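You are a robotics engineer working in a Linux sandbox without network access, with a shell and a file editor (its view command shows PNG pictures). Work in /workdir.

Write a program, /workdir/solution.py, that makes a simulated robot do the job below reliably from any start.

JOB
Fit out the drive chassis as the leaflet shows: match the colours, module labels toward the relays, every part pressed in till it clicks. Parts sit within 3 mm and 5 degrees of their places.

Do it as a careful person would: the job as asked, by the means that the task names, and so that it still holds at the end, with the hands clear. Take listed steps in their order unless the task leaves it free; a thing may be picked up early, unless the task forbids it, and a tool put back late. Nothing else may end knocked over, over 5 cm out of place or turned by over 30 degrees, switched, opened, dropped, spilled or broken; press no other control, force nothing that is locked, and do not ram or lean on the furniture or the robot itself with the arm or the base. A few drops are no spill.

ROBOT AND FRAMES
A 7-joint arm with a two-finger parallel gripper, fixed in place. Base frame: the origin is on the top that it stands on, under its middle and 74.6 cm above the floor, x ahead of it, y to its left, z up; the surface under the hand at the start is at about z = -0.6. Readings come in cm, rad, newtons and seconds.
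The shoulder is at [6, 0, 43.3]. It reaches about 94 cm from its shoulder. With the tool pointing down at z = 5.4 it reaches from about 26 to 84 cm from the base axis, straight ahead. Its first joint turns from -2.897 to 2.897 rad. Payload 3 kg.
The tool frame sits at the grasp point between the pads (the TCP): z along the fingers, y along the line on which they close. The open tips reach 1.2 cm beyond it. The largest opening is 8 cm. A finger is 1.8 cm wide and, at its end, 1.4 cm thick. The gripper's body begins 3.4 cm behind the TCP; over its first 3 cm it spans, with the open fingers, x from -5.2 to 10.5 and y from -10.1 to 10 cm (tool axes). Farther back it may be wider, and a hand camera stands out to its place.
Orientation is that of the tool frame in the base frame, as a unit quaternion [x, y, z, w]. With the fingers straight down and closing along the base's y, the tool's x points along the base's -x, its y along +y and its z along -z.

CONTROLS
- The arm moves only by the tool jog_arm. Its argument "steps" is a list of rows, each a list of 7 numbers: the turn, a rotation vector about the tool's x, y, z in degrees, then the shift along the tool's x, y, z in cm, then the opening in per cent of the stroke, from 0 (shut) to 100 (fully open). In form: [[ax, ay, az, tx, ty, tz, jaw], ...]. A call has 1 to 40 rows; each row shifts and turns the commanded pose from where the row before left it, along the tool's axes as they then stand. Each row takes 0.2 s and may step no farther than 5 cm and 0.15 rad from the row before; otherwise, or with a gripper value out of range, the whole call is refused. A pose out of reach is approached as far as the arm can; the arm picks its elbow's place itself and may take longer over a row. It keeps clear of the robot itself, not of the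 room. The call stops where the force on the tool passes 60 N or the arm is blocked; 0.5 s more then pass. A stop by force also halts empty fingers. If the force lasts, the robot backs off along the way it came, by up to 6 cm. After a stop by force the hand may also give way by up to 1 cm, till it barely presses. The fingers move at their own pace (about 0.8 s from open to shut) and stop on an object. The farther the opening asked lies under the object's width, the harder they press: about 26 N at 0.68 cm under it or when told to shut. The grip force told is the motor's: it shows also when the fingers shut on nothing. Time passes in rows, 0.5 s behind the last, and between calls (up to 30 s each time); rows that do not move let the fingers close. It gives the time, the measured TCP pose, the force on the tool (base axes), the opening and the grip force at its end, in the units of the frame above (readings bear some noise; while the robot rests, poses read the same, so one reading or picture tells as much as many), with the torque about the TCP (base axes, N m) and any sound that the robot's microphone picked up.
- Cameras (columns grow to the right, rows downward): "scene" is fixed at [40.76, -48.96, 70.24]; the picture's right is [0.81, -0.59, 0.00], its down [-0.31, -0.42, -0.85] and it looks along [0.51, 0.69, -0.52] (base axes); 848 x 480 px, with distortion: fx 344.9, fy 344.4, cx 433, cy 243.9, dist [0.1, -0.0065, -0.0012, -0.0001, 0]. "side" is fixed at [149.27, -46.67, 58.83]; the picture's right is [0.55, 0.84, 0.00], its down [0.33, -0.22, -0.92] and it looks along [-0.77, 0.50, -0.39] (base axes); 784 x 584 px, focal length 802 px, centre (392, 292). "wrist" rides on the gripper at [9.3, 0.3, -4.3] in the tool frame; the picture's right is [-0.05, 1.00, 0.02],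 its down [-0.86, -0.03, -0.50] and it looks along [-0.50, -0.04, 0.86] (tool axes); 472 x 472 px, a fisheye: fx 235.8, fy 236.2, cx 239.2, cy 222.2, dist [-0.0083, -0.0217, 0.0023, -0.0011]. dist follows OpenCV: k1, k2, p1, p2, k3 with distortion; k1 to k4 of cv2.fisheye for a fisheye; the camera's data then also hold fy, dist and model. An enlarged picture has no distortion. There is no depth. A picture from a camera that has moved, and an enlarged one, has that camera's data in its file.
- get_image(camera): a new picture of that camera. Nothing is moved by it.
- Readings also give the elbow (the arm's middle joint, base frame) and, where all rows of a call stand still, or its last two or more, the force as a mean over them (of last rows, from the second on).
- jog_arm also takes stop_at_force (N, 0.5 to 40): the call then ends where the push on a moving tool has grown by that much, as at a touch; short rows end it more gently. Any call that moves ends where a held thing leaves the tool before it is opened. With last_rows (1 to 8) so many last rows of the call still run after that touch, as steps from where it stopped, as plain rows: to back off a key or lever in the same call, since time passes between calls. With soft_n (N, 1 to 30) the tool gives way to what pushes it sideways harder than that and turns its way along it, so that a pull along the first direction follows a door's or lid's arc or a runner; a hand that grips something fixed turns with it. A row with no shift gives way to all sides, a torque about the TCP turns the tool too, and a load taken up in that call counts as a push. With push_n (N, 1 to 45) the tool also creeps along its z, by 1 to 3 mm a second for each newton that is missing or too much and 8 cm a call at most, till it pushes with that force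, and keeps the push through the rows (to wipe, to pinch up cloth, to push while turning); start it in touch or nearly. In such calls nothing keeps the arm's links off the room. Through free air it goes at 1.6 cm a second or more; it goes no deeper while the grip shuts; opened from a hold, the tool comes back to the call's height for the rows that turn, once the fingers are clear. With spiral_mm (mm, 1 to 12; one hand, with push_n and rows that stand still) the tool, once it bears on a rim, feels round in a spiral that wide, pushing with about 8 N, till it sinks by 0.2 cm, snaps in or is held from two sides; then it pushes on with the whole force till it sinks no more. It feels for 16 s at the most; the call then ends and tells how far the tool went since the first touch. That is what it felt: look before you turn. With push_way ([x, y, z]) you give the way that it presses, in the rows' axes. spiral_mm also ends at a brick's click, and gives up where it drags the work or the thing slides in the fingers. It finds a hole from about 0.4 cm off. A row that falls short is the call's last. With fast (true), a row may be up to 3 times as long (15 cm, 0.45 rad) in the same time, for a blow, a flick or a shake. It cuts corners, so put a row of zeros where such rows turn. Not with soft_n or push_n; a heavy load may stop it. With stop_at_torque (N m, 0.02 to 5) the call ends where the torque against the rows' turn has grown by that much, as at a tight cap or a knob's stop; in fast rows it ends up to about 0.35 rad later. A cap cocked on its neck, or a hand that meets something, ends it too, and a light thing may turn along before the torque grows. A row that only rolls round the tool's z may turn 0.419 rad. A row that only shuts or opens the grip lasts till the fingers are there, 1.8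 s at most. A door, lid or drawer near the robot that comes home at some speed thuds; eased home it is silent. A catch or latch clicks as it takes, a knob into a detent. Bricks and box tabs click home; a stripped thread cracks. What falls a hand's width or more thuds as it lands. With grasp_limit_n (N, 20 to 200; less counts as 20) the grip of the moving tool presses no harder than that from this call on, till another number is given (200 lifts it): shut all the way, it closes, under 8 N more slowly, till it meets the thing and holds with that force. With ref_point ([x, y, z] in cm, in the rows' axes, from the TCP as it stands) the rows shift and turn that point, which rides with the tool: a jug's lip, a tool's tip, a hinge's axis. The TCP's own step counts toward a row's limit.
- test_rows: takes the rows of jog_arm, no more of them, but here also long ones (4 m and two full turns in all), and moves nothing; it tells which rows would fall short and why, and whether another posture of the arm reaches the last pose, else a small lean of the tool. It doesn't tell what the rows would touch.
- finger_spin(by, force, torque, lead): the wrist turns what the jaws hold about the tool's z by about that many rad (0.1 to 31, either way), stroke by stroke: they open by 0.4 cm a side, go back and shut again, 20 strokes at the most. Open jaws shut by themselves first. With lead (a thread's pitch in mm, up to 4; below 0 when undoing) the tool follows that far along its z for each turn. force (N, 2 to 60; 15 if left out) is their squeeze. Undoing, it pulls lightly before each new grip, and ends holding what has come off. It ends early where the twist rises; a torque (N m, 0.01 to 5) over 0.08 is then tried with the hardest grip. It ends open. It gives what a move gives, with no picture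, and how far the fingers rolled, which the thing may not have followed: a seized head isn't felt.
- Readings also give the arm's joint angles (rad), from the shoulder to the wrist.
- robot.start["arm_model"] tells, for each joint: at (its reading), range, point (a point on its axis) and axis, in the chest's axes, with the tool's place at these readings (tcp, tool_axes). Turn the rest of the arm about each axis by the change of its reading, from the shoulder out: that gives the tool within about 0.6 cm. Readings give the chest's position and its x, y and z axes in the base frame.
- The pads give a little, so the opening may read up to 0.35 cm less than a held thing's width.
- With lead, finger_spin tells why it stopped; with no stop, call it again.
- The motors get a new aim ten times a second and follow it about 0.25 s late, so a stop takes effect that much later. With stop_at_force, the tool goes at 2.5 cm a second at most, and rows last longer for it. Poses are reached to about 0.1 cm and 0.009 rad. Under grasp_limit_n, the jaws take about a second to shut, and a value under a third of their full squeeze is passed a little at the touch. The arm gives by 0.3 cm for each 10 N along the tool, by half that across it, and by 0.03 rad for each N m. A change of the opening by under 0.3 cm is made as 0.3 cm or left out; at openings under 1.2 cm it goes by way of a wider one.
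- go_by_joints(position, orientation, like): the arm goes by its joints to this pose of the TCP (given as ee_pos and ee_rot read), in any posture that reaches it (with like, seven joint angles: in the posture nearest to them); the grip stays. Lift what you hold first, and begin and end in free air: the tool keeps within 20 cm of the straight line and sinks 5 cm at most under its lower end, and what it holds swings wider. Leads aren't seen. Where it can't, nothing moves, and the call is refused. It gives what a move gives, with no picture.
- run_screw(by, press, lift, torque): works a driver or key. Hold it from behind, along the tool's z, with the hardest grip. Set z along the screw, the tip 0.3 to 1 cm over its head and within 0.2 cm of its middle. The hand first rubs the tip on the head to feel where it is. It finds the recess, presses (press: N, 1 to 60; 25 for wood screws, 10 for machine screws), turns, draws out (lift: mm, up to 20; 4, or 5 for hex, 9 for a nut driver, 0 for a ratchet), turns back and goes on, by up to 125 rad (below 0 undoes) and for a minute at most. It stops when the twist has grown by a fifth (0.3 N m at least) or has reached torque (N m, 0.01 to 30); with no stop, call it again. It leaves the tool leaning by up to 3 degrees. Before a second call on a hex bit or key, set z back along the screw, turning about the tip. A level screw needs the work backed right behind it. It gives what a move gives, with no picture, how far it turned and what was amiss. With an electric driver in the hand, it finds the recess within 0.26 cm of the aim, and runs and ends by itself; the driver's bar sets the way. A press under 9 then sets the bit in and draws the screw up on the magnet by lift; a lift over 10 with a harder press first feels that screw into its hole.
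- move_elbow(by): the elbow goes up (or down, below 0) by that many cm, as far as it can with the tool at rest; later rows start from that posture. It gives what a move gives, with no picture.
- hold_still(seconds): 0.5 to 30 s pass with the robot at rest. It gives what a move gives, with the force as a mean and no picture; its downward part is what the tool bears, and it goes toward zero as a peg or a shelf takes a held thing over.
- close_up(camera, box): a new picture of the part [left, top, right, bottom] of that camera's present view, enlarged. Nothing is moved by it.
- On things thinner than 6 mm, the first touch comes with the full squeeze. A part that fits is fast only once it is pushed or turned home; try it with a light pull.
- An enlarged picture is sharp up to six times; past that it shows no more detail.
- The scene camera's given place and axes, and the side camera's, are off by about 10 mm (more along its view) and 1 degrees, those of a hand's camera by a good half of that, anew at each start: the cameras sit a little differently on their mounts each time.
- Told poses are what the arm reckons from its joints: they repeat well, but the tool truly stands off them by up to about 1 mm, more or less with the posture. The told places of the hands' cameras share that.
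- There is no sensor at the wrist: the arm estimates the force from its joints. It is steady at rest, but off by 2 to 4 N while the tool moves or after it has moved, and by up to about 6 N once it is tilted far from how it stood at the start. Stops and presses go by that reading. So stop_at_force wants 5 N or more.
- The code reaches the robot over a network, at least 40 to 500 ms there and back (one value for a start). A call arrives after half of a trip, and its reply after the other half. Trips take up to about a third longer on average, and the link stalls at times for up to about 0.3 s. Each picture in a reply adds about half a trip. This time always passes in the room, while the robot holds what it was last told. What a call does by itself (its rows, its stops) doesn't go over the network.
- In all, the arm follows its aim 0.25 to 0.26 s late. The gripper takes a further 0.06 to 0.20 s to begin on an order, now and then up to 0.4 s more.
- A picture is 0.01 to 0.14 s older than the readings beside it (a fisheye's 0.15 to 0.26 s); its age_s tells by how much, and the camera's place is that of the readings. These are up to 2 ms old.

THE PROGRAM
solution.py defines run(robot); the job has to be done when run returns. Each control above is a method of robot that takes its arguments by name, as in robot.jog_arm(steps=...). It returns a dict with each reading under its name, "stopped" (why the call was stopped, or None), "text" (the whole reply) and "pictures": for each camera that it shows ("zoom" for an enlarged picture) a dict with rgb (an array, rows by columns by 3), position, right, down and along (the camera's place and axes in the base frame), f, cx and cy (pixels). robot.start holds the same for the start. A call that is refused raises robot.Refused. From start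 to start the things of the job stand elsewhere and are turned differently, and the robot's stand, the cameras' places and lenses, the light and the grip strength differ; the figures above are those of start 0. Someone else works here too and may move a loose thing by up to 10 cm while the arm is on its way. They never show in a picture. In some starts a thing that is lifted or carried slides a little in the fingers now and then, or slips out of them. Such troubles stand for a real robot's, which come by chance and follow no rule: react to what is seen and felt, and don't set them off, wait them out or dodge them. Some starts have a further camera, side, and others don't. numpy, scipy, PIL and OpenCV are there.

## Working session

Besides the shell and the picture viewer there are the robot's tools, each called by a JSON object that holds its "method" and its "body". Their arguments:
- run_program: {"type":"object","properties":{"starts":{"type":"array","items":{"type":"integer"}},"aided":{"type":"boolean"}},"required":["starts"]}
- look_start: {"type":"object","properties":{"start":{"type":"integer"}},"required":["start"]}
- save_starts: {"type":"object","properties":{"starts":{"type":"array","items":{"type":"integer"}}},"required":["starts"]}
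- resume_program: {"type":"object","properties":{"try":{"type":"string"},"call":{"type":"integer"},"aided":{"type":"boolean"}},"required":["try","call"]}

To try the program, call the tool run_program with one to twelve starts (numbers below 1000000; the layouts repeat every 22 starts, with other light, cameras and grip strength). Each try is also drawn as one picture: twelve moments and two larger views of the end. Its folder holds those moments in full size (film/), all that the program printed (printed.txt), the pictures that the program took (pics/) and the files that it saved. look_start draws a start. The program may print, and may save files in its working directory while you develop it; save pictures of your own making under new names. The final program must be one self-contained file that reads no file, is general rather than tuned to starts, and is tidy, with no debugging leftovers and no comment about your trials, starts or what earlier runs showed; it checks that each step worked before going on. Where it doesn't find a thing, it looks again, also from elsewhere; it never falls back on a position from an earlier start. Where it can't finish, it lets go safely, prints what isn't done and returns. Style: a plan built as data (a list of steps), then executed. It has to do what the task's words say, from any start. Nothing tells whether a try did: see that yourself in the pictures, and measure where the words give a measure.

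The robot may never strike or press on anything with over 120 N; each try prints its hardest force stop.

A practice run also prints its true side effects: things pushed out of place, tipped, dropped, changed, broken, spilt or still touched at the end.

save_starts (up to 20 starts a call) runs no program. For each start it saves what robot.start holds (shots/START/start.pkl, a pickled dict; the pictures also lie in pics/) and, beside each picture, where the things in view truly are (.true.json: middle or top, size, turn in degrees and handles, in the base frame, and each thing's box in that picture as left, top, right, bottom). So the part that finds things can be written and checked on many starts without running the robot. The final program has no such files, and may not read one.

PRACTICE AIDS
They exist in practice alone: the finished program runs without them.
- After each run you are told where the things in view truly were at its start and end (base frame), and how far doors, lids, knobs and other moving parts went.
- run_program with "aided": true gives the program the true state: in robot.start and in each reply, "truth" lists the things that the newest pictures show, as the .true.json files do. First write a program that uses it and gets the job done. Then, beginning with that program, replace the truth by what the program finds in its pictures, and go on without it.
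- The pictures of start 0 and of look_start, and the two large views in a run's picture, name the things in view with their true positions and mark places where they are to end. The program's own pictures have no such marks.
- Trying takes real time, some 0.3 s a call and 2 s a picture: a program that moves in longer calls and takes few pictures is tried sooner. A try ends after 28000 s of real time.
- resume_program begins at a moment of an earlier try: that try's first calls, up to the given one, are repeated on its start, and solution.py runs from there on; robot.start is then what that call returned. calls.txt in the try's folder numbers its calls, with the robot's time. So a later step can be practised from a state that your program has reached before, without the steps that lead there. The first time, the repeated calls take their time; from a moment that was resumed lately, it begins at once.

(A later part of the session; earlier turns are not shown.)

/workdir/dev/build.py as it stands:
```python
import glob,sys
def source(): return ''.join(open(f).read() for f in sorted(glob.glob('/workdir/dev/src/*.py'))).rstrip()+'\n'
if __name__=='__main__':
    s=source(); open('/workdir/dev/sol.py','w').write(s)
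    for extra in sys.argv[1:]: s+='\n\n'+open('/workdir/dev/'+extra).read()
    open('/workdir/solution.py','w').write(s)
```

```bash
cd /workdir/dev && export OMP_NUM_THREADS=1 OPENBLAS_NUM_THREADS=1 && python3 build.py h.py && wc -l src/*.py h.py ../solution.py; df -h /workdir | tail -1
```

```text
   240 src/10_geometry.py
   126 src/20_shapes.py
   148 src/30_view.py
   260 src/40_arm.py
   166 src/50_fixtures.py
   131 src/60_parts.py
   352 src/70_scene.py
   352 src/80_planning.py
   287 src/85_handling.py
    94 src/90_job.py
    81 h.py
  2239 ../solution.py
  4476 total
/dev/vda        252G  8.5G   73G  11% /
```

```bash
cd /workdir/dev && cat src/85_handling.py src/90_job.py
```

```text
# ---------------------------------------------------------------- taking, putting and pressing

CRUISE = 8.5
GIVE = 0.02
HARDEST_PUSH = 48
PAD_FIRMNESS = 50
OFFSETS = [(0, 0, 0), (0, 0, 0), (0.16, 0, 0), (-0.16, 0, 0), (0, 0.16, 0), (0, -0.16, 0), (0, 0, 3), (0, 0, -3)]


class Handler:
    """Carries out the moves of one part, and checks each of them by sight and by touch."""

    def __init__(self, bench, part):
        self.bench, self.arm, self.part = bench, bench.arm, part
        self.radius = np.linalg.norm(part.shape.high) + 1.2
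        self.grip = None
        self.fresh_grip = False
        self.taken_at = None
        self.heading_for = None
        self.pressed = False
        self.shunned = []
        self.former_places = []

    @property
    def riders(self):
        return hand_boxes(max(self.arm.width, self.arm.opening)) + self.arm.load

    def above(self, tool):
        """The pose over this one at which the hand and its load are clear of the work."""
        bench, tools = self.bench, shifted(tool, np.outer(np.arange(0, 16, 0.5), Z))
        work = bench.things(self.part, bench.leaflet)[len(ROBOT_STAND.poses):] + slab(bench.table + CRUISE)
        return tools[np.argmax(room_for(self.riders, tools, work, 1.5).min(1))]

    def hover(self, goal):
        """Goes to above the goal, in a posture from which the arm can come straight down to it."""
        arm, bench, above = self.arm, self.bench, self.above(shifted(goal, 5 * Z))
        self.heading_for = goal
        posture, cost = arm.model.postures(goal[None], bench.obstacles(self.part), arm.joints)
        posture, reached = arm.model.solve(above[None], posture[0], 3)
        obstacles = bench.things(self.part if self.grip else None) + slab(bench.table + CRUISE)
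        if np.isinf(cost[0]) or not reached[0] or not arm.travel(above, obstacles, posture[0]):
            raise Setback("the arm can't get there")
        arm.settle()

    def rise(self):
        arm = self.arm
        arm.glide(shifted(arm.aim, 2 * Z), 0.4)
        arm.glide(self.above(shifted(arm.aim, 3 * Z)), 1.2)

    def touch_down(self, goal, beyond):
        """Comes down gently to the goal and a little beyond, till it touches. Gives the height left."""
        self.arm.jog(shifted(goal, -beyond * Z), 0.12, stop_at_force=7)
        if self.grip and not self.arm.holding:
            raise Setback("it slipped out")
        return self.arm.tool[2, 3] - goal[2, 3]

    def sight(self, views):
        """Takes another picture of the part where it rests. Gives how far it is from where it was thought to be."""
        bench, part, expected = self.bench, self.part, self.part.T
        views.append(self.arm.close_view(expected[:3, 3], self.radius))
        T, score = bench.track(part, expected, views, LEVEL)
        if score < 0.55 or evidence(part.shape, T, views[-1:], bench.things(part)) < -5:
            raise Setback("it doesn't lie where it did")
        part.T = bench.right_way_round(part, T, views)
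        distance, angle = gap(part.T, expected)
        upright_cell = part.kind == "battery" and part.T[2, 2] * expected[2, 2] > 0.9
        if distance > 0.6 or angle > 4 and not upright_cell:
            self.heading_for = None
            raise Setback("it has moved")
        return part.T[:3, 3] - expected[:3, 3]

    def approach(self, goal, height):
        """Comes to this height over a pose at the part, looking twice where the part is. Gives the corrected pose."""
        views = []
        self.hover(goal)
        goal = shifted(goal, self.sight(views))
        self.arm.glide(shifted(goal, (height + 0.3) * Z), 0.5, stop_at_force=12)
        goal = shifted(goal, self.sight(views))
        self.arm.glide(shifted(goal, height * Z), 0.3)
        return goal

    def hold(self, T):
        """Notes that the part is in the hand, at this pose."""
        self.part.T = T
        self.grip = replace(self.grip, tools=inverse(T) @ self.arm.tool)
        self.arm.load = self.part.shape.solids.moved(inverse(self.grip.tools))

    def take(self, grip):
        arm, part, goal = self.arm, self.part, self.part.T @ grip.tools
        arm.grip(grip.openings)
        goal = self.approach(goal, part.boxes().reach(Z).max() + self.riders[:6].moved(goal).reach(-Z).max() + 0.2)
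        arm.jog(goal, 0.25, stop_at_force=8)
        if gap(arm.tool, goal)[0] > 0.35:
            raise Setback("the fingers met something")
        arm.grip(0)
        if not -0.5 < arm.width - grip.widths < 0.15:
            arm.grip(grip.openings)
            raise Setback("the grip didn't take")
        self.grip, self.taken_at, self.fresh_grip, self.pressed = grip, goal, True, False
        T = nudged(part.T, np.r_[np.cross(part.T[:3, :3] @ grip.tools[:3, 1], arm.tool[:3, 1]), 0 * Z])
        self.hold(shifted(T, -arm.tool[:3, 1] * (inverse(arm.tool) @ T @ grip.tools)[1, 3]))
        self.rise()

    def measure(self):
        """Looks at how the part sits in the fingers. It counts as having slid only if that fits clearly better."""
        arm, bench, part = self.arm, self.bench, self.part
        if not arm.holding:
            raise Setback("it slipped out")
        expected = arm.tool @ inverse(self.grip.tools)
        views = [arm.close_view(expected[:3, 3], self.radius)]
        T, score = max((bench.fit_part(part, expected, views, REACHES[first:], hinged(0 * Z, PAD_FIRMNESS))
                        for first in (4, 3)), key=lambda fit: fit[1])
        if score < 0.86:
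            slid = bench.track(part, expected, views, hinged(arm.tool[:3, 1], PAD_FIRMNESS))
            if slid[1] > score + 0.1:
                T, score = slid
        if score < 0.55:
            raise Setback("it can't be made out in the fingers")
        self.hold(T)

    def aim_for(self, move, views):
        """Looks at the part in the fingers and at the move's holder. Gives the tool's pose and opening at the end."""
        arm, holder = self.arm, move.holder
        self.measure()
        if holder:
            views.append(arm.close_view(move.T[:3, 3], 5 if holder.kind == "module" else 9))
            views[-1].hand += arm.load.moved(arm.tool).grown(0.15)
            move.T = self.bench.refit(holder, views, self.part) @ move.T
        goal, obstacles = move.T @ self.grip.tools, self.bench.obstacles(self.part)
        for leeway in (0, 0.25):
            openings, costs = best_openings(goal[None], self.grip.widths[None], LEAVING, obstacles.grown(-leeway))
            if np.isfinite(costs[0]):
                return goal, openings[0]
        raise Setback("it has slid too far in the fingers")

    def ease_off(self):
        self.arm.jog(pose(self.arm.aim[:3, :3], self.arm.tool[:3, 3] - 0.12 * Z), 0.4)

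    def push(self, goal, hardest):
        """Pushes straight down in short steps till there is a click. Tells whether the tool got down to the goal.

        The grip stays light while the part may snap forward, so that it can give; it tightens as the goal comes near.
        """
        arm, rest = self.arm, self.arm.force
        rim = FOOT_LENGTH[self.part.kind] * self.bench.scale - 0.12
        for _ in range(30):
            force, height = arm.force - rest, arm.tool[2, 3] - goal[2, 3]
            if arm.clicked or force[2] > (hardest if height < rim else min(hardest, 18)) or height < -1.6:
                break
            step = GIVE * force * (1, 1, 0) - (0.25 if force[2] < 12 else 0.15) * Z
            if arm.jog(shifted(arm.aim, step), grasp_limit_n=GRIP_FORCE + int(100 * np.clip(0.3 - height, 0, 1))):
                break
        if arm.clicked:
            arm.jog(shifted(arm.aim, -0.2 * Z))
        self.ease_off()
        return arm.clicked or arm.tool[2, 3] - goal[2, 3] < 0.25

    def put(self, move):
        """Sets the part down, or presses it into its hole, and lets go of it."""
        arm, part, views = self.arm, self.part, []
        seating = move.holder is part.holder
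        height = 3.0 if seating and part.kind == "module" else 1.7
        self.hover(move.T @ self.grip.tools)
        goal, opening = self.aim_for(move, views)
        for across, along, yaw in OFFSETS:
            arm.glide(shifted(goal, (height + 0.7) * Z), 0.5, stop_at_force=15)
            goal, opening = self.aim_for(move, views)
            goal = nudged(goal, np.r_[yaw * DEG * Z, across * np.cross(goal[:3, 1], Z) + along * goal[:3, 1]])
            arm.glide(shifted(goal, height * Z), 0.2)
            goal = shifted(goal, (arm.aim[:3, 3] - arm.tool[:3, 3]) * (0.5, 0.5, 0))
            arm.glide(shifted(goal, (height - 0.3) * Z), 0.2)
            arm.clicked = False
            left = self.touch_down(goal, 0.6)
            if not seating and abs(left) < 0.35 or move.holder and self.push(goal, HARDEST_PUSH if seating else 6):
                return self.let_go(opening)
        raise Setback("it didn't come down where it should")

    def let_go(self, opening):
        self.part.T = self.arm.tool @ inverse(self.grip.tools)
        self.grip, self.arm.load = None, Boxes()
        self.arm.grip(opening)

    def touch(self, tool):
        """Brings the shut fingertips down on the part, at about this pose. Gives the pose at which they bear on it."""
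        self.arm.grip(0)
        if self.touch_down(self.approach(tool, 1.5), 0.7) < -0.5:
            raise Setback("it isn't under the fingers")
        return pose(self.arm.aim[:3, :3], self.arm.tool[:3, 3])

    def drag(self, tool, way):
        """Slides the part along this way under the fingertips, for as long as they bear on it."""
        arm, part, first = self.arm, self.part, self.touch(tool)
        self.former_places.append(part.T[:3, 3])
        for step in np.linspace(0, way, int(np.linalg.norm(way)) + 2):
            sunk = first[2, 3] - arm.tool[2, 3]
            if sunk > 0.8 * part.shape.high[0] or arm.jog(shifted(first, step - (sunk + 0.3) * Z), 0.4, stop_at_force=18):
                break
        part.T = shifted(part.T, 0.9 * (arm.tool - first)[:3, 3])
        self.rise()
        self.bench.find(part)

    def press(self):
        """Presses the part, which stands in the mouth of its seat, home with the fingertips."""
        tools, costs = Planner(self.bench, self.part, self.shunned).touches()
        if np.isfinite(costs).any():
            first = self.touch(tools[costs.argmin()])
            self.arm.clicked = False
            self.push(shifted(first, -0.4 * Z), HARDEST_PUSH)
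            self.rise()
        self.pressed = True
        self.check_seated()

    def check_seated(self):
        """Looks whether the part stays in its seat: from where the hand is, and in doubt from other places."""
        part, bench, clicked = self.part, self.bench, self.arm.clicked
        T, score = bench.track(part, part.T, [self.arm.close_view(part.T[:3, 3], self.radius)], LEVEL)
        if not (clicked and score > 0.6 and part.at_seat(T) and part.at_seat(part.T)):
            bench.look_over_chassis()
            bench.find(part)
        part.seated = (clicked or self.pressed) and part.at_seat(part.T)

    def carry_out(self, move):
        if not self.grip:
            self.take(move.grip)
        self.put(move)
        self.part.T = move.T
        self.rise()
        if move.holder is self.part.holder:
            self.check_seated()

    def advance(self, seating):
        """Makes the part's next move. Tells whether there was one."""
        part = self.part
        if part.T is None:
            self.bench.find(part)
        if seating and not self.grip and not self.pressed and part.at_seat(part.T, proud=0.6):
            self.press()
            return True
        planner = Planner(self.bench, part, self.shunned)
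        grips = self.grip[None] if self.grip else planner.picks()
        awkwardness = 0 if self.grip else grips.costs.min(initial=NO_GRIP)
        if drag := awkwardness > AWKWARD and planner.drag(awkwardness, self.former_places):
            self.drag(*drag)
        elif move := planner.choose(grips, seating):
            self.carry_out(move)
        elif self.grip:
            raise Setback("there is nowhere to put it")
        return bool(drag or move)

    def work_loose(self):
        """Drags the part to a new place, even one where it can't be taken yet. Tells whether there was one."""
        if drag := Planner(self.bench, self.part, self.shunned).drag(np.inf, self.former_places):
            self.drag(*drag)
        return bool(drag)

    def put_back(self):
        """Sets the part down where it was taken or, failing that, where the hand is."""
        arm = self.arm
        try:
            self.hover(self.taken_at)
            arm.jog(shifted(self.taken_at, 3 * Z), 0.5, stop_at_force=10)
        finally:
            if arm.holding:
                arm.jog(shifted(arm.aim, (self.taken_at[2, 3] - arm.aim[2, 3]) * Z), 0.2, stop_at_force=7)
            self.let_go(self.grip.openings)
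        self.rise()

    def recover(self):
        """After a setback: takes the hand up, and goes on with the same grip once or else finds the part again."""
        arm, bench, part = self.arm, self.bench, self.part
        arm.settle()
        if self.grip and not arm.holding:
            self.let_go(0)
            part.T = shifted(part.T, (1 - bench.obstacles(part).first_hit(part.T[:3, 3], -Z[None]).clip(0, 40)) * Z)
        elif self.heading_for is not None:
            self.shunned.append(self.heading_for)
        self.heading_for = None
        self.rise()
        if self.grip and self.fresh_grip:
            self.fresh_grip = False
            return self.measure()
        if self.grip:
            self.put_back()
            bench.resurvey(SURVEY)
        bench.find(part)


# ---------------------------------------------------------------- the job

MODULE_COLOURS, FUSE_COLOURS = ("white", "orange", "yellow", "teal"), ("red", "blue")
MOST_MOVES, MOST_SETBACKS = 20, 8


def kit(chassis, module_colours, fuse_colours):
    """The parts in the leaflet's order."""
    modules = [Thing(f"{colour} module", "module", colour, chassis, (x, MODULE_Y, 4.8))
               for colour, x in zip(module_colours, MODULE_X)]
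    return (modules
            + [Thing(f"{module.colour} plug", "plug", module.colour, module, PLUG_ON_MODULE) for module in modules]
            + [Thing(f"relay K{i}", "relay", "grey", chassis, (x, FRONT_Y, 3.78)) for i, x in enumerate(RELAY_X, 1)]
            + [Thing(f"{colour} fuse", "fuse", colour, chassis, (x, FRONT_Y, 3.28)) for colour, x in zip(fuse_colours, FUSE_X)]
            + [Thing("battery", "battery", "purple", chassis, (BATTERY_X, FRONT_Y, 3.25))])


def work_on(bench, part, done, seating=False, may_clear=True):
    """Moves the part on till done() holds, recovering from setbacks as long as there is hope."""
    handler, setbacks, upset = Handler(bench, part), 0, False
    for move in itertools.count():
        try:
            if upset:
                handler.recover()
                upset = False
            if not handler.grip and (done() or setbacks > MOST_SETBACKS or move > MOST_MOVES):
                return
            if not (handler.advance(seating) or may_clear and move_neighbour(bench, part) or handler.work_loose()):
                raise Setback("there is no way to take it")
        except Setback as why:
            print(f"{part.name}: {why}")
            setbacks, upset = setbacks + (4 if part.T is None else 1), True
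            if setbacks > MOST_SETBACKS + 3:
                return


def move_neighbour(bench, part):
    """Moves aside a loose part that keeps the hand from this one. Tells whether there was one."""
    if blocker := Planner(bench, part).blocker():
        first = blocker.T
        work_on(bench, blocker, lambda: blocker.T is None or gap(blocker.T, first)[0] > 6, may_clear=False)
        return blocker.T is None or gap(blocker.T, first)[0] > 1
    return False


def clear_away(bench, part):
    work_on(bench, part, lambda: part.T is None or not Planner(bench, part).in_the_way())


def fit(bench, part):
    if part.holder.seated:
        work_on(bench, part, lambda: part.seated, seating=True)


def review(bench):
    """Looks over the chassis, and closely at any part that doesn't show in its seat."""
    views = bench.look_over_chassis()
    for part in bench.parts:
        if part.seated:
            T, score = bench.fit_part(part, part.T, views)
            if not (score > 0.6 and part.at_seat(T)):
                part.seated = bench.inspect(part, part.T[:3, 3]) and part.at_seat(part.T)


def withdraw(bench):
    """Opens the hand and takes it well above the work."""
    arm = bench.arm
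    arm.jog(shifted(arm.aim, 6 * Z))
    arm.grip(Arm.STROKE)
    if not any(bench.go_to_station(*station) for station in SURVEY):
        raise Setback("the hand couldn't be taken away")


def perform(step, *arguments):
    """Carries out a step of the plan, a second time if need be. Tells whether it went through."""
    for _ in range(2):
        try:
            step(*arguments)
            return True
        except Setback as why:
            print(f"{step.__name__}: {why}")
    return False


def run(robot):
    bench = Bench(Arm(robot))
    bench.parts = kit(bench.chassis, MODULE_COLOURS, FUSE_COLOURS)
    fitting = [(fit, part) for part in bench.parts]
    plan = [(Bench.find_parts,), *[(clear_away, part) for part in bench.parts[1:]],
            *fitting, (review,), *fitting, (withdraw,)]
    for step, *arguments in plan if perform(Bench.find_fixtures, bench) else ():
        perform(step, bench, *arguments)
    missing = [part.name for part in bench.parts if not part.seated]
    print("Not done: " + ", ".join(missing) if missing else "All parts are in.")
```

```bash
cd /workdir/dev && export OMP_NUM_THREADS=1 OPENBLAS_NUM_THREADS=1 && cat h.py && cat t10.py && timeout 400 python3 t10.py 110 2>&1 | tail -30
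```

```text
import pickle, time, traceback, os
np.set_printoptions(precision=2,suppress=True,linewidth=250)
class H:
    n=0; pic=0; bench=None; log=None; t0=time.time(); events=[]; truth={}
def L(*a):
    if H.log: print(f'[{H.n}]',*a,file=H.log,flush=True)
def P(T): return 'None' if T is None else f'{T[:3,3]} up{T[2,:3]}'
class Spy:
    def __init__(s,r): s.r=r; s.start=r.start; s.Refused=r.Refused; s.f=open('replies.pkl','wb'); s.keep('start',r.start)
    def keep(s,n,rep):
        t=rep.get('truth') or []
        for x in (t.get('things',[]) if isinstance(t,dict) else t):
            key=(x['name'],tuple(x['centre']),x.get('yaw'),x.get('tilt'))
            if key not in H.truth: H.truth[key]=1; L('   truth',*key)
        rep=dict(rep); rep['pictures']={k:dict(p,rgb=cv2.imencode('.png',p['rgb'],[cv2.IMWRITE_PNG_COMPRESSION,1])[1].ravel()) for k,p in (rep.get('pictures') or {}).items()}
        pickle.dump((n,rep),s.f); s.f.flush()
    def __getattr__(s,n):
        def f(**k):
            H.n+=1
            try: rep=getattr(s.r,n)(**k)
            except s.Refused as e: L('   REFUSED',n,str(e)[:200]); pickle.dump((n,{'refused':str(e)}),s.f); raise
            s.keep(n,rep)
            if 'ee_pos' in rep:
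                H.F=max(getattr(H,'F',0),rep['force'][2])
                o={a:b for a,b in k.items() if a in ('stop_at_force',)}
                txt=' '.join(l.split(';')[0].replace('the force on the tool changed by as much as was asked','touch') for l in rep['text'].split('\n') if l.split(':')[0] not in rep or l[:5] in ('heard','stopp'))
                L('   .',n[:3],len(k.get('steps',())),*o.values(),np.array(rep['ee_pos']),'F',np.round(rep['force']),'w',rep['grip_width'],round(rep['finger_force']),txt[:260])
            return rep
        return f
def wrap(cls,name,before=None,after=None):
    f=getattr(cls,name)
    def g(self,*a,**k):
        c=before(self,*a,**k) if before else None
        r=f(self,*a,**k)
        if after: after(self,r,c,*a,**k)
        return r
    setattr(cls,name,g)
def saym(p,m):
    if m is None: return 'NONE'
    t=p.T@m.grip.tools; u=m.T@m.grip.tools; ax=abs(m.grip.tools[:3,1]); sg=lambda t:'%+d'%(np.degrees(np.arccos(min(1,-t[2,2])))*np.sign(t[2,0]))
    return f"{'xyz'[ax.argmax()]}{sg(t)}/{sg(u)} o{m.grip.openings-m.grip.widths:.1f} w{m.grip.widths:.2f}>{'seat' if m.holder is p.holder else 'slot' if m.holder else 'stand' if m.T[2,2]>.9 else 'lie'}:{m.cost:.0f} tcp{m.grip.tools[:3,3]} to{m.T[:3,3]}"
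def D(A,B,R=np.eye(3)): return f'd{(A[:3,3]-B[:3,3])@R} r{np.round(turn_vector(A[:3,:3]@B[:3,:3].T)@R/DEG,1)}'
def note(self,*a): L('SETBACK',*a); H.events.append(f'{H.n}'+('s' if 'left the tool' in a[0] else 'R' if 'refused' in a[0] else ':'+str(a[0])[-16:]))
Setback.__init__=lambda self,*a:(note(self,*a),Exception.__init__(self,*a))[1]
wrap(Bench,'__init__',after=lambda s,*a:setattr(H,'bench',s))
wrap(Bench,'find_fixtures',after=lambda s,*a:L('FIXTURES',round(s.scale,3),round(s.table,2),[P(t.T)[:20] for t in s.fixtures],round(time.time()-H.t0)))
wrap(Bench,'fit_part',after=lambda s,r,*a,**k:setattr(H,'score',max(r[1],getattr(H,'score',0))))
def z(*a,**k): H.score=0
wrap(Bench,'inspect',z,lambda s,r,c,p,x:L('INSPECT',p.name,x,round(H.score,2),P(p.T)))
wrap(Planner,'choose',after=lambda s,r,*a,**k:L('PLAN',s.part.name,saym(s.part,r),round(time.time()-H.t0)))
wrap(Handler,'sight',lambda s,*a:(z(),s.part.T)[1],lambda s,r,c,*a:L('  sight',round(H.score,2),D(s.part.T,c)))
wrap(Handler,'measure',lambda s,*a:(z(),s.arm.tool@inverse(s.grip.tools))[1],lambda s,r,c,*a:L('  measure',round(H.score,2),D(s.part.T,c,s.arm.tool[:3,:3]),P(s.part.T)))
wrap(Planner,'drag',after=lambda s,r,c,w,*a:L('DRAG',s.part.name,round(w,1),r and (P(r[0]),r[1])))
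wrap(Handler,'check_seated',lambda s:z(),lambda s,*a:L('  CHECK',s.part.name,s.part.seated,round(H.score,2)))
wrap(Handler,'push',lambda s,*a:setattr(H,'F',0),lambda s,r,c,g,*a:L('  push',r,s.arm.clicked,'peak',H.F,'left %.2f'%(s.arm.tool[2,3]-g[2,3])))
_fp=fit_pose
def fit_pose(*a,**k):
    r=_fp(*a,**k); H.agree=max(r[1],getattr(H,'agree',0)); H.last=(a,r); return r
wrap(Bench,'refit',lambda s,h,*a:(setattr(H,'agree',0),h.T)[1],lambda s,r,c,h,*a:L('  refit',h.name,round(H.agree,2),D(h.T,c)))
wrap(Handler,'let_go',after=lambda s,*a:L('  let go at',P(s.part.T),'in holder',(inverse(s.part.holder.T)@s.part.T)[:3,3]/s.bench.scale-s.part.place,'click',s.arm.clicked))
wrap(Arm,'develop',after=lambda s,r,*a:setattr(r,'n',H.n))
def snap(label,thing,T,views):
    b=H.bench; things=b.fixtures+b.parts
    pickle.dump(dict(n=H.n,label=label,i=things.index(thing),T=T,Ts=[t.T for t in things],seated=[t.seated for t in things],scale=b.scale,tool=b.arm.tool,joints=b.arm.joints,width=b.arm.width,mount=b.arm.mount_error,
        views=[dict(v.__dict__,rgb=None,hand=(v.hand.poses,v.hand.halves)) for v in views],palette=vars(b.palette),edge=None if H.edge else b.from_edge),H.snaps); H.snaps.flush(); H.edge=True
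H.edge=False; H.snapped=-1
def snap_fit(s,part,T,views,*a,**k):
    if H.snapped!=H.n:
        names=[f.name for f in traceback.extract_stack()]
        H.snapped=H.n; snap(([n for n in ('sight','measure','inspect','check_seated') if n in names]+['other'])[0],part,T,views)
wrap(Bench,'fit_part',snap_fit)
wrap(Bench,'refit',lambda s,h,views,*a:snap('refit',h,h.T,views))
wrap(Planner,'__init__',lambda s,b,p,*a:snap('plan',p,p.T,[]))
_run=run
def run(robot):
    H.log=open('log.txt','w'); H.snaps=open('snaps.pkl','wb')
    import contextlib
    try:
        with contextlib.redirect_stdout(H.log): _run(Spy(robot))
    except Exception: L(traceback.format_exc()); print(traceback.format_exc()[-300:])
    print(H.n,round(time.time()-H.t0),''.join('+' if p.seated else '-' for p in H.bench.parts),' '.join(H.events)[:300])
from S import *
from multiprocessing import Pool
def step(b,p,seating,clear=True):
    pl=Planner(b,p); g=pl.picks(); a=g.costs.min(initial=NO_GRIP)
    d=pl.drag(a) if a>AWKWARD else None
    m=None if d else pl.choose(g,seating)
    if m: s=say(p,m); p.T=m.T; p.seated=m.holder is p.holder; return s+' '
    o=pl.blocker() if clear and not d else None
    if o: return f'[{o.name} {step(b,o,False,False)}]'
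    w='DRAG' if d else 'LOOSE'
    d=d or pl.drag(np.inf)
    if not d: return 'NONE '
    ways,ends,room=pl.slides(); i=np.linalg.norm(ways-d[1],axis=1).argmin()
    p.T=ends[i] if room[i]>.1 else shifted(p.T,d[1]); return w+'%.0f '%np.linalg.norm(d[1])
def one(k):
    if '_' in k:
        from D import Run
        r=Run(k); b=r.bench([x for x in r.snaps if x['label']=='plan'][0])[0]
    else: b=planning_bench(int(k))
    t=time.time(); out=f'{k} '
    for p in b.parts[1:]:
        for it in range(4):
            if Planner(b,p).in_the_way(): out+=f'({p.name} {step(b,p,False)})'
    for p in b.parts:
        out+=f'|{p.kind[0].upper()} '
        for it in range(5):
            out+=step(b,p,True)
            if p.seated or out.endswith('NONE '): break
        p.T=p.seats()[0]; p.seated=True
    import re
    print(re.sub(r'y-(29|30)/\+60>stand','U',re.sub(r'[xy][+-][0-8]/[+-][0-8]>','',out)).replace('seat:','S'),round(time.time()-t),flush=True)
if __name__=='__main__': Pool(2).map(one,sys.argv[1:],1)
110 |M U:7 S1 |M DRAG6 U:8 S1 |M lie:12 U:6 S1 |M lie:12 U:6 S1 |P lie:14 U:9 S1 |P S1 |P DRAG3 lie:14 U:9 S1 |P DRAG3 U:10 S1 |R S1 |R y-16/-15>lie:16 U:8 S2 |R [battery y+15/+15>stand:7 ]z+29/+30!>lie:23 U:9 S2 |F [blue fuse DRAG4 ]z-3/+4>lie:26 y+48/-37>slot:12 S4 |F lie:18 y+48/-37>slot:11 S3 |B S2  38
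```

```bash
cd /workdir/dev && cat src/40_arm.py
```

```text
# ---------------------------------------------------------------- the arm

STRAIGHTEST_ELBOW, FARTHEST_LEFT = 0.6, 1.95
GRIP_FORCE = 25


class Setback(Exception):
    """A step didn't go as planned; the scene has to be looked at again."""


class Refusal(Setback):
    """The robot turned a move down."""


class Kinematics:
    """Forward and inverse kinematics, for many postures at a time."""

    def __init__(self, start):
        model = start["arm_model"]
        chest = pose(np.array(start["chest axes"]).T, start["chest position"])
        self.zero = np.array(model["at"])
        self.low, self.high = np.array(model["range"]).T
        self.points = apply(chest, model["point"])
        self.axes = unit(np.array(model["axis"]) @ chest[:3, :3].T)
        self.tool = chest @ pose(np.array(model["tool_axes"]).T, model["tcp"])
        self.shoulder = self.points[1]

    def forward(self, q):
        """Tool poses, and a point on each joint's axis and its direction."""
        T, points, axes = pose(at=np.zeros((len(q), 3))), [], []
        for point, axis, angle in zip(self.points, self.axes, (q - self.zero).T):
            points.append(T[:, :3, :3] @ point + T[:, :3, 3])
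            axes.append(T[:, :3, :3] @ axis)
            K, angle = np.cross(np.eye(3), axis), angle[:, None, None]
            R = np.eye(3) + np.sin(angle) * K + (1 - np.cos(angle)) * (K @ K)
            T = T @ pose(R, point - R @ point)
        return T @ self.tool, np.stack(points, 1), np.stack(axes, 1)

    def jacobian(self, q):
        T, points, axes = self.forward(q)
        return T, np.concatenate([np.cross(axes, T[:, None, :3, 3] - points) / 30, axes], 2).transpose(0, 2, 1)

    def crowding(self, q):
        """How far each joint is into the last 0.6 rad of its range, with a sign."""
        return np.maximum(q - self.high + 0.6, 0) + np.minimum(q - self.low - 0.6, 0)

    def solve(self, targets, q, easing=14):
        """Postures for the targets, from the seeds q, and which of them reach."""
        q = np.array(np.broadcast_to(q, (len(targets), 7)))
        low, high = self.low + 0.1, self.high - 0.1
        low[3], high[0] = STRAIGHTEST_ELBOW, FARTHEST_LEFT
        for step in range(easing + 10):
            T, J = self.jacobian(q)
            if step > easing:
                J *= ((low < q) & (q < high))[:, None]
            error = np.c_[(targets[:, :3, 3] - T[:, :3, 3]) / 30,
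                          turn_vector(targets[:, :3, :3] @ T[:, :3, :3].transpose(0, 2, 1))]
            ease = -(q * (0, 0, 0.35, 0, 0.08, 0, 0) + self.crowding(q))[..., None] * (step < easing)
            Jt = J.transpose(0, 2, 1)
            damping = np.eye(6) * (3e-3 if step < easing else 5e-4)
            change = (Jt @ np.linalg.solve(J @ Jt + damping, error[..., None] - J @ ease) + ease)[..., 0]
            q = np.clip(q + change / np.maximum(1, np.abs(change).max(1, keepdims=True) / 0.6), low, high)
        return q, np.linalg.norm(error, axis=1) < 3e-3

    def strain(self, q):
        """A cost for postures that are twisted, near a joint's end or nearly singular."""
        weakest = np.linalg.svd(self.jacobian(q)[1], compute_uv=False)[:, -1]
        return (0.6 * np.abs(q[:, 2]) + 0.3 * np.abs(q[:, 4]) + 5 * (self.crowding(q) ** 2).sum(1)
                + 8 * np.maximum(0.22 - weakest, 0))

    def seeds(self, targets):
        """Six postures to start from for each target."""
        way = targets[:, :3, 3] - 15 * targets[:, :3, 2] - self.shoulder
        wrists = [(0, 0.4), (0, -2.2), (1.3, -0.8), (1.3, -2.8), (-1.3, 1.2), (-1.3, -1.2)]
        q = np.array([[(0, 0.5, 0, 2.0, roll, 0.8, spin) for roll, spin in wrists]] * len(targets))
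        q[:, :, 0] = np.arctan2(way[:, 1], way[:, 0])[:, None]
        return q

    def link_room(self, q, obstacles):
        """How far the elbow, forearm and wrist stay from the obstacles."""
        _, points, axes = self.forward(q)
        elbow, wrist, along, across = points[:, 3], points[:, 5], axes[:, 4], axes[:, 5]
        balls = [(elbow, 9.0), (wrist, 5.5), (wrist + 7.5 * across, 6.0), (wrist + 8 * across - 8 * along, 4.5),
                 (wrist + 5 * across - 16 * along, 5.0), (wrist - 23 * along, 6.5), (wrist - 32 * along, 7.0)]
        return np.min([obstacles.distances(at).min(0) - radius for at, radius in balls], axis=0)

    def postures(self, targets, obstacles, near=None):
        """The easiest posture for each target and its cost, infinite where there is none."""
        seeds = self.seeds(targets)
        count = seeds.shape[1]
        q, reached = self.solve(np.repeat(targets, count, 0), seeds.reshape(-1, 7))
        cost = self.strain(q) + (0 if near is None else 0.05 * np.abs(q - near).sum(1))
        cost = np.where(reached & (self.link_room(q, obstacles) > 1.0), cost, np.inf).reshape(-1, count)
        return q.reshape(-1, count, 7)[np.arange(len(cost)), cost.argmin(1)], cost.min(1)


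def room_for(boxes, tools, obstacles, enough=3.0):
    """The clearance of each box that rides on the tool, for each of the tool's poses."""
    return obstacles.clearance(tools[..., None, :, :] @ boxes.poses, boxes.halves, enough)


class Arm:
    """Moves the robot and takes its wrist pictures."""

    STROKE = 8.0

    def __init__(self, robot):
        self.robot = robot
        self.model = Kinematics(robot.start)
        self.opening = self.STROKE
        self.load = Boxes()
        self.clicked = False
        self.read(robot.start)
        self.aim = self.tool
        self.lens = View(robot.start["pictures"]["wrist"])
        self.told_mount = inverse(self.tool) @ self.lens.told
        self.mount_error = np.eye(4)

    @property
    def mount(self):
        return self.told_mount @ self.mount_error

    @property
    def holding(self):
        return self.opening == 0 and self.width > 0.3

    def read(self, reply):
        self.tool = pose(Rotation.from_quat(reply["ee_rot"]).as_matrix(), reply["ee_pos"])
        self.joints = np.array(reply["joint angles"])
        self.width = reply["grip_width"]
        self.force = np.array(reply["force"])

    def command(self, name, goal, **arguments):
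        """Sends a moving call. Gives why it was stopped, if it was."""
        try:
            reply = getattr(self.robot, name)(**arguments)
        except self.robot.Refused as refusal:
            raise Refusal(f"a move was refused: {refusal}") from None
        self.read(reply)
        for sound in re.findall(r"\b(snap|click|pop)", " ".join(re.findall("heard:.*", reply["text"]))):
            self.clicked = sound != "pop"
        self.aim = self.tool if reply["stopped"] or goal is None else goal
        return reply["stopped"]

    def jog(self, goal, pace=1.5, **options):
        """A straight move of the commanded pose, at pace cm a row."""
        spin, way = turn_vector(self.aim[:3, :3].T @ goal[:3, :3]), goal[:3, 3] - self.aim[:3, 3]
        count = min(40, int(max(np.linalg.norm(way) / pace, np.linalg.norm(spin) / 0.1)) + 1)
        rows = [[*(spin / count / DEG), *(way / count @ self.aim[:3, :3] @ turn(spin * i / count)),
                 100 * self.opening / self.STROKE] for i in range(count)]
        return self.command("jog_arm", goal, steps=np.array(rows).tolist(), **options)

    def glide(self, goal, pace, **options):
        """A straight move that isn't to be stopped."""
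        if why := self.jog(goal, pace, **options):
            raise Setback(why)

    def grip(self, opening):
        self.opening = float(np.clip(opening, 0, self.STROKE))
        self.jog(self.aim, grasp_limit_n=GRIP_FORCE)

    def settle(self):
        self.command("hold_still", self.aim, seconds=0.5)

    def route(self, goal, q, obstacles):
        """Postures that lead to q clear of the obstacles, or None."""
        riders = hand_boxes(max(self.width, self.opening)) + self.load

        def room(postures):
            tools = self.model.forward(postures)[0]
            return np.minimum(room_for(riders, tools, obstacles).min(1), self.model.link_room(postures, obstacles))

        ends = np.array([self.joints, q])
        at_ends = room(ends)

        def clear(a, b):
            postures = np.linspace(a, b, int(np.abs(a - b).max() / 0.025) + 2)
            from_ends = np.abs(postures[:, None] - ends).max(2)
            return (room(postures) > np.minimum(1.5, (at_ends - 0.15 + 2 * from_ends).min(1))).all()

        def raised(T, posture, height, outward):
            away = unit((T[:3, 3] - self.model.shoulder) * (1, 1, 0))
            found, reached = self.model.solve(shifted(T, Z * max(0, height - T[2, 3]) + outward * away)[None], posture, 3)
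            return found[0] if reached[0] else posture

        if clear(*ends):
            return [q]
        top = max(self.tool[2, 3], goal[2, 3])
        for rise, outward in ((2, 0), (6, 0), (11, 0), (11, 8), (18, 5), (26, 5), (36, 5), (36, -6)):
            first, last = raised(self.tool, self.joints, top + rise, outward), raised(goal, q, top + rise, outward)
            middle = (first + last) / 2
            middle = raised(self.model.forward(middle[None])[0][0], middle, top + rise, outward)
            for stops in ([last], [first], [first, last], [first, middle, last]):
                if all(clear(a, b) for a, b in zip([self.joints] + stops, stops + [q])):
                    return stops + [q]
        return None

    def travel(self, goal, obstacles, q=None):
        """Goes by the joints to the goal. Tells whether there was a way."""
        if q is None:
            found, cost = self.model.postures(goal[None], obstacles, self.joints)
            if np.isinf(cost[0]) or room_for(hand_boxes(self.width) + self.load, goal, obstacles).min() < 1.0:
                return False
            q = found[0]
        stops = self.route(goal, q, obstacles)
        try:
            for posture in stops or ():
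                self.swing(posture, goal if posture is q else None)
        except Refusal:
            return False
        return stops is not None

    def swing(self, q, goal=None, longest=1.5):
        """A move by the joints, in legs short enough for the arm to take the direct way."""
        postures = np.linspace(self.joints, q, int(np.abs(q - self.joints).max() / longest) + 2)[1:]
        tools = self.model.forward(postures)[0]
        if goal is not None:
            tools[-1] = goal
        for T, posture in zip(tools, postures):
            try:
                why = self.command("go_by_joints", T, position=T[:3, 3].tolist(), like=posture.tolist(),
                                   orientation=Rotation.from_matrix(T[:3, :3]).as_quat().tolist())
            except Refusal:
                if longest < 0.3:
                    raise
                why = self.swing(posture, T, longest / 2.5)
            if why:
                raise Setback(why)

    def develop(self, picture):
        view = View(picture)
        view.camera = view.told @ self.mount_error
        view.hand = hand_boxes(self.width + 0.4)[:7].moved(self.tool).grown(0.1)
        return view

    def wide_view(self):
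        return self.develop(self.robot.get_image(camera="wrist")["pictures"]["wrist"])

    def close_view(self, point, radius):
        """An enlarged picture of what lies within the radius of the point."""
        lens = self.lens
        lens.camera = self.tool @ self.mount
        half = max(30, lens.focal[0] * np.arctan2(radius, np.linalg.norm(point - lens.eye)))
        half = min(half, 0.55 * lens.focal[0])
        off = lens.project(point) - lens.centre
        while np.linalg.norm(np.abs(off) + half) > 0.92 * lens.focal[0]:
            off *= 0.95
        box = np.clip([lens.centre + off - half, lens.centre + off + half], 0, lens.size)
        reply = self.robot.close_up(camera="wrist", box=[int(v) for v in box.ravel()])
        return self.develop(reply["pictures"]["zoom"])

    def facing_down(self, point, yaw=0.0, pitch=0.0, roll=0.0):
        """Tool axes over the point; at zero degrees the camera is on the robot's side."""
        inward = turn(Z * yaw * DEG) @ unit((self.model.shoulder - point) * (1, 1, 0))
        return np.column_stack([inward, np.cross(inward, Z), -Z]) @ turn(X * roll * DEG) @ turn(Y * pitch * DEG)

    def with_camera_at(self, eye, axes):
        return pose(axes, eye - axes @ self.mount[:3, 3])
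```

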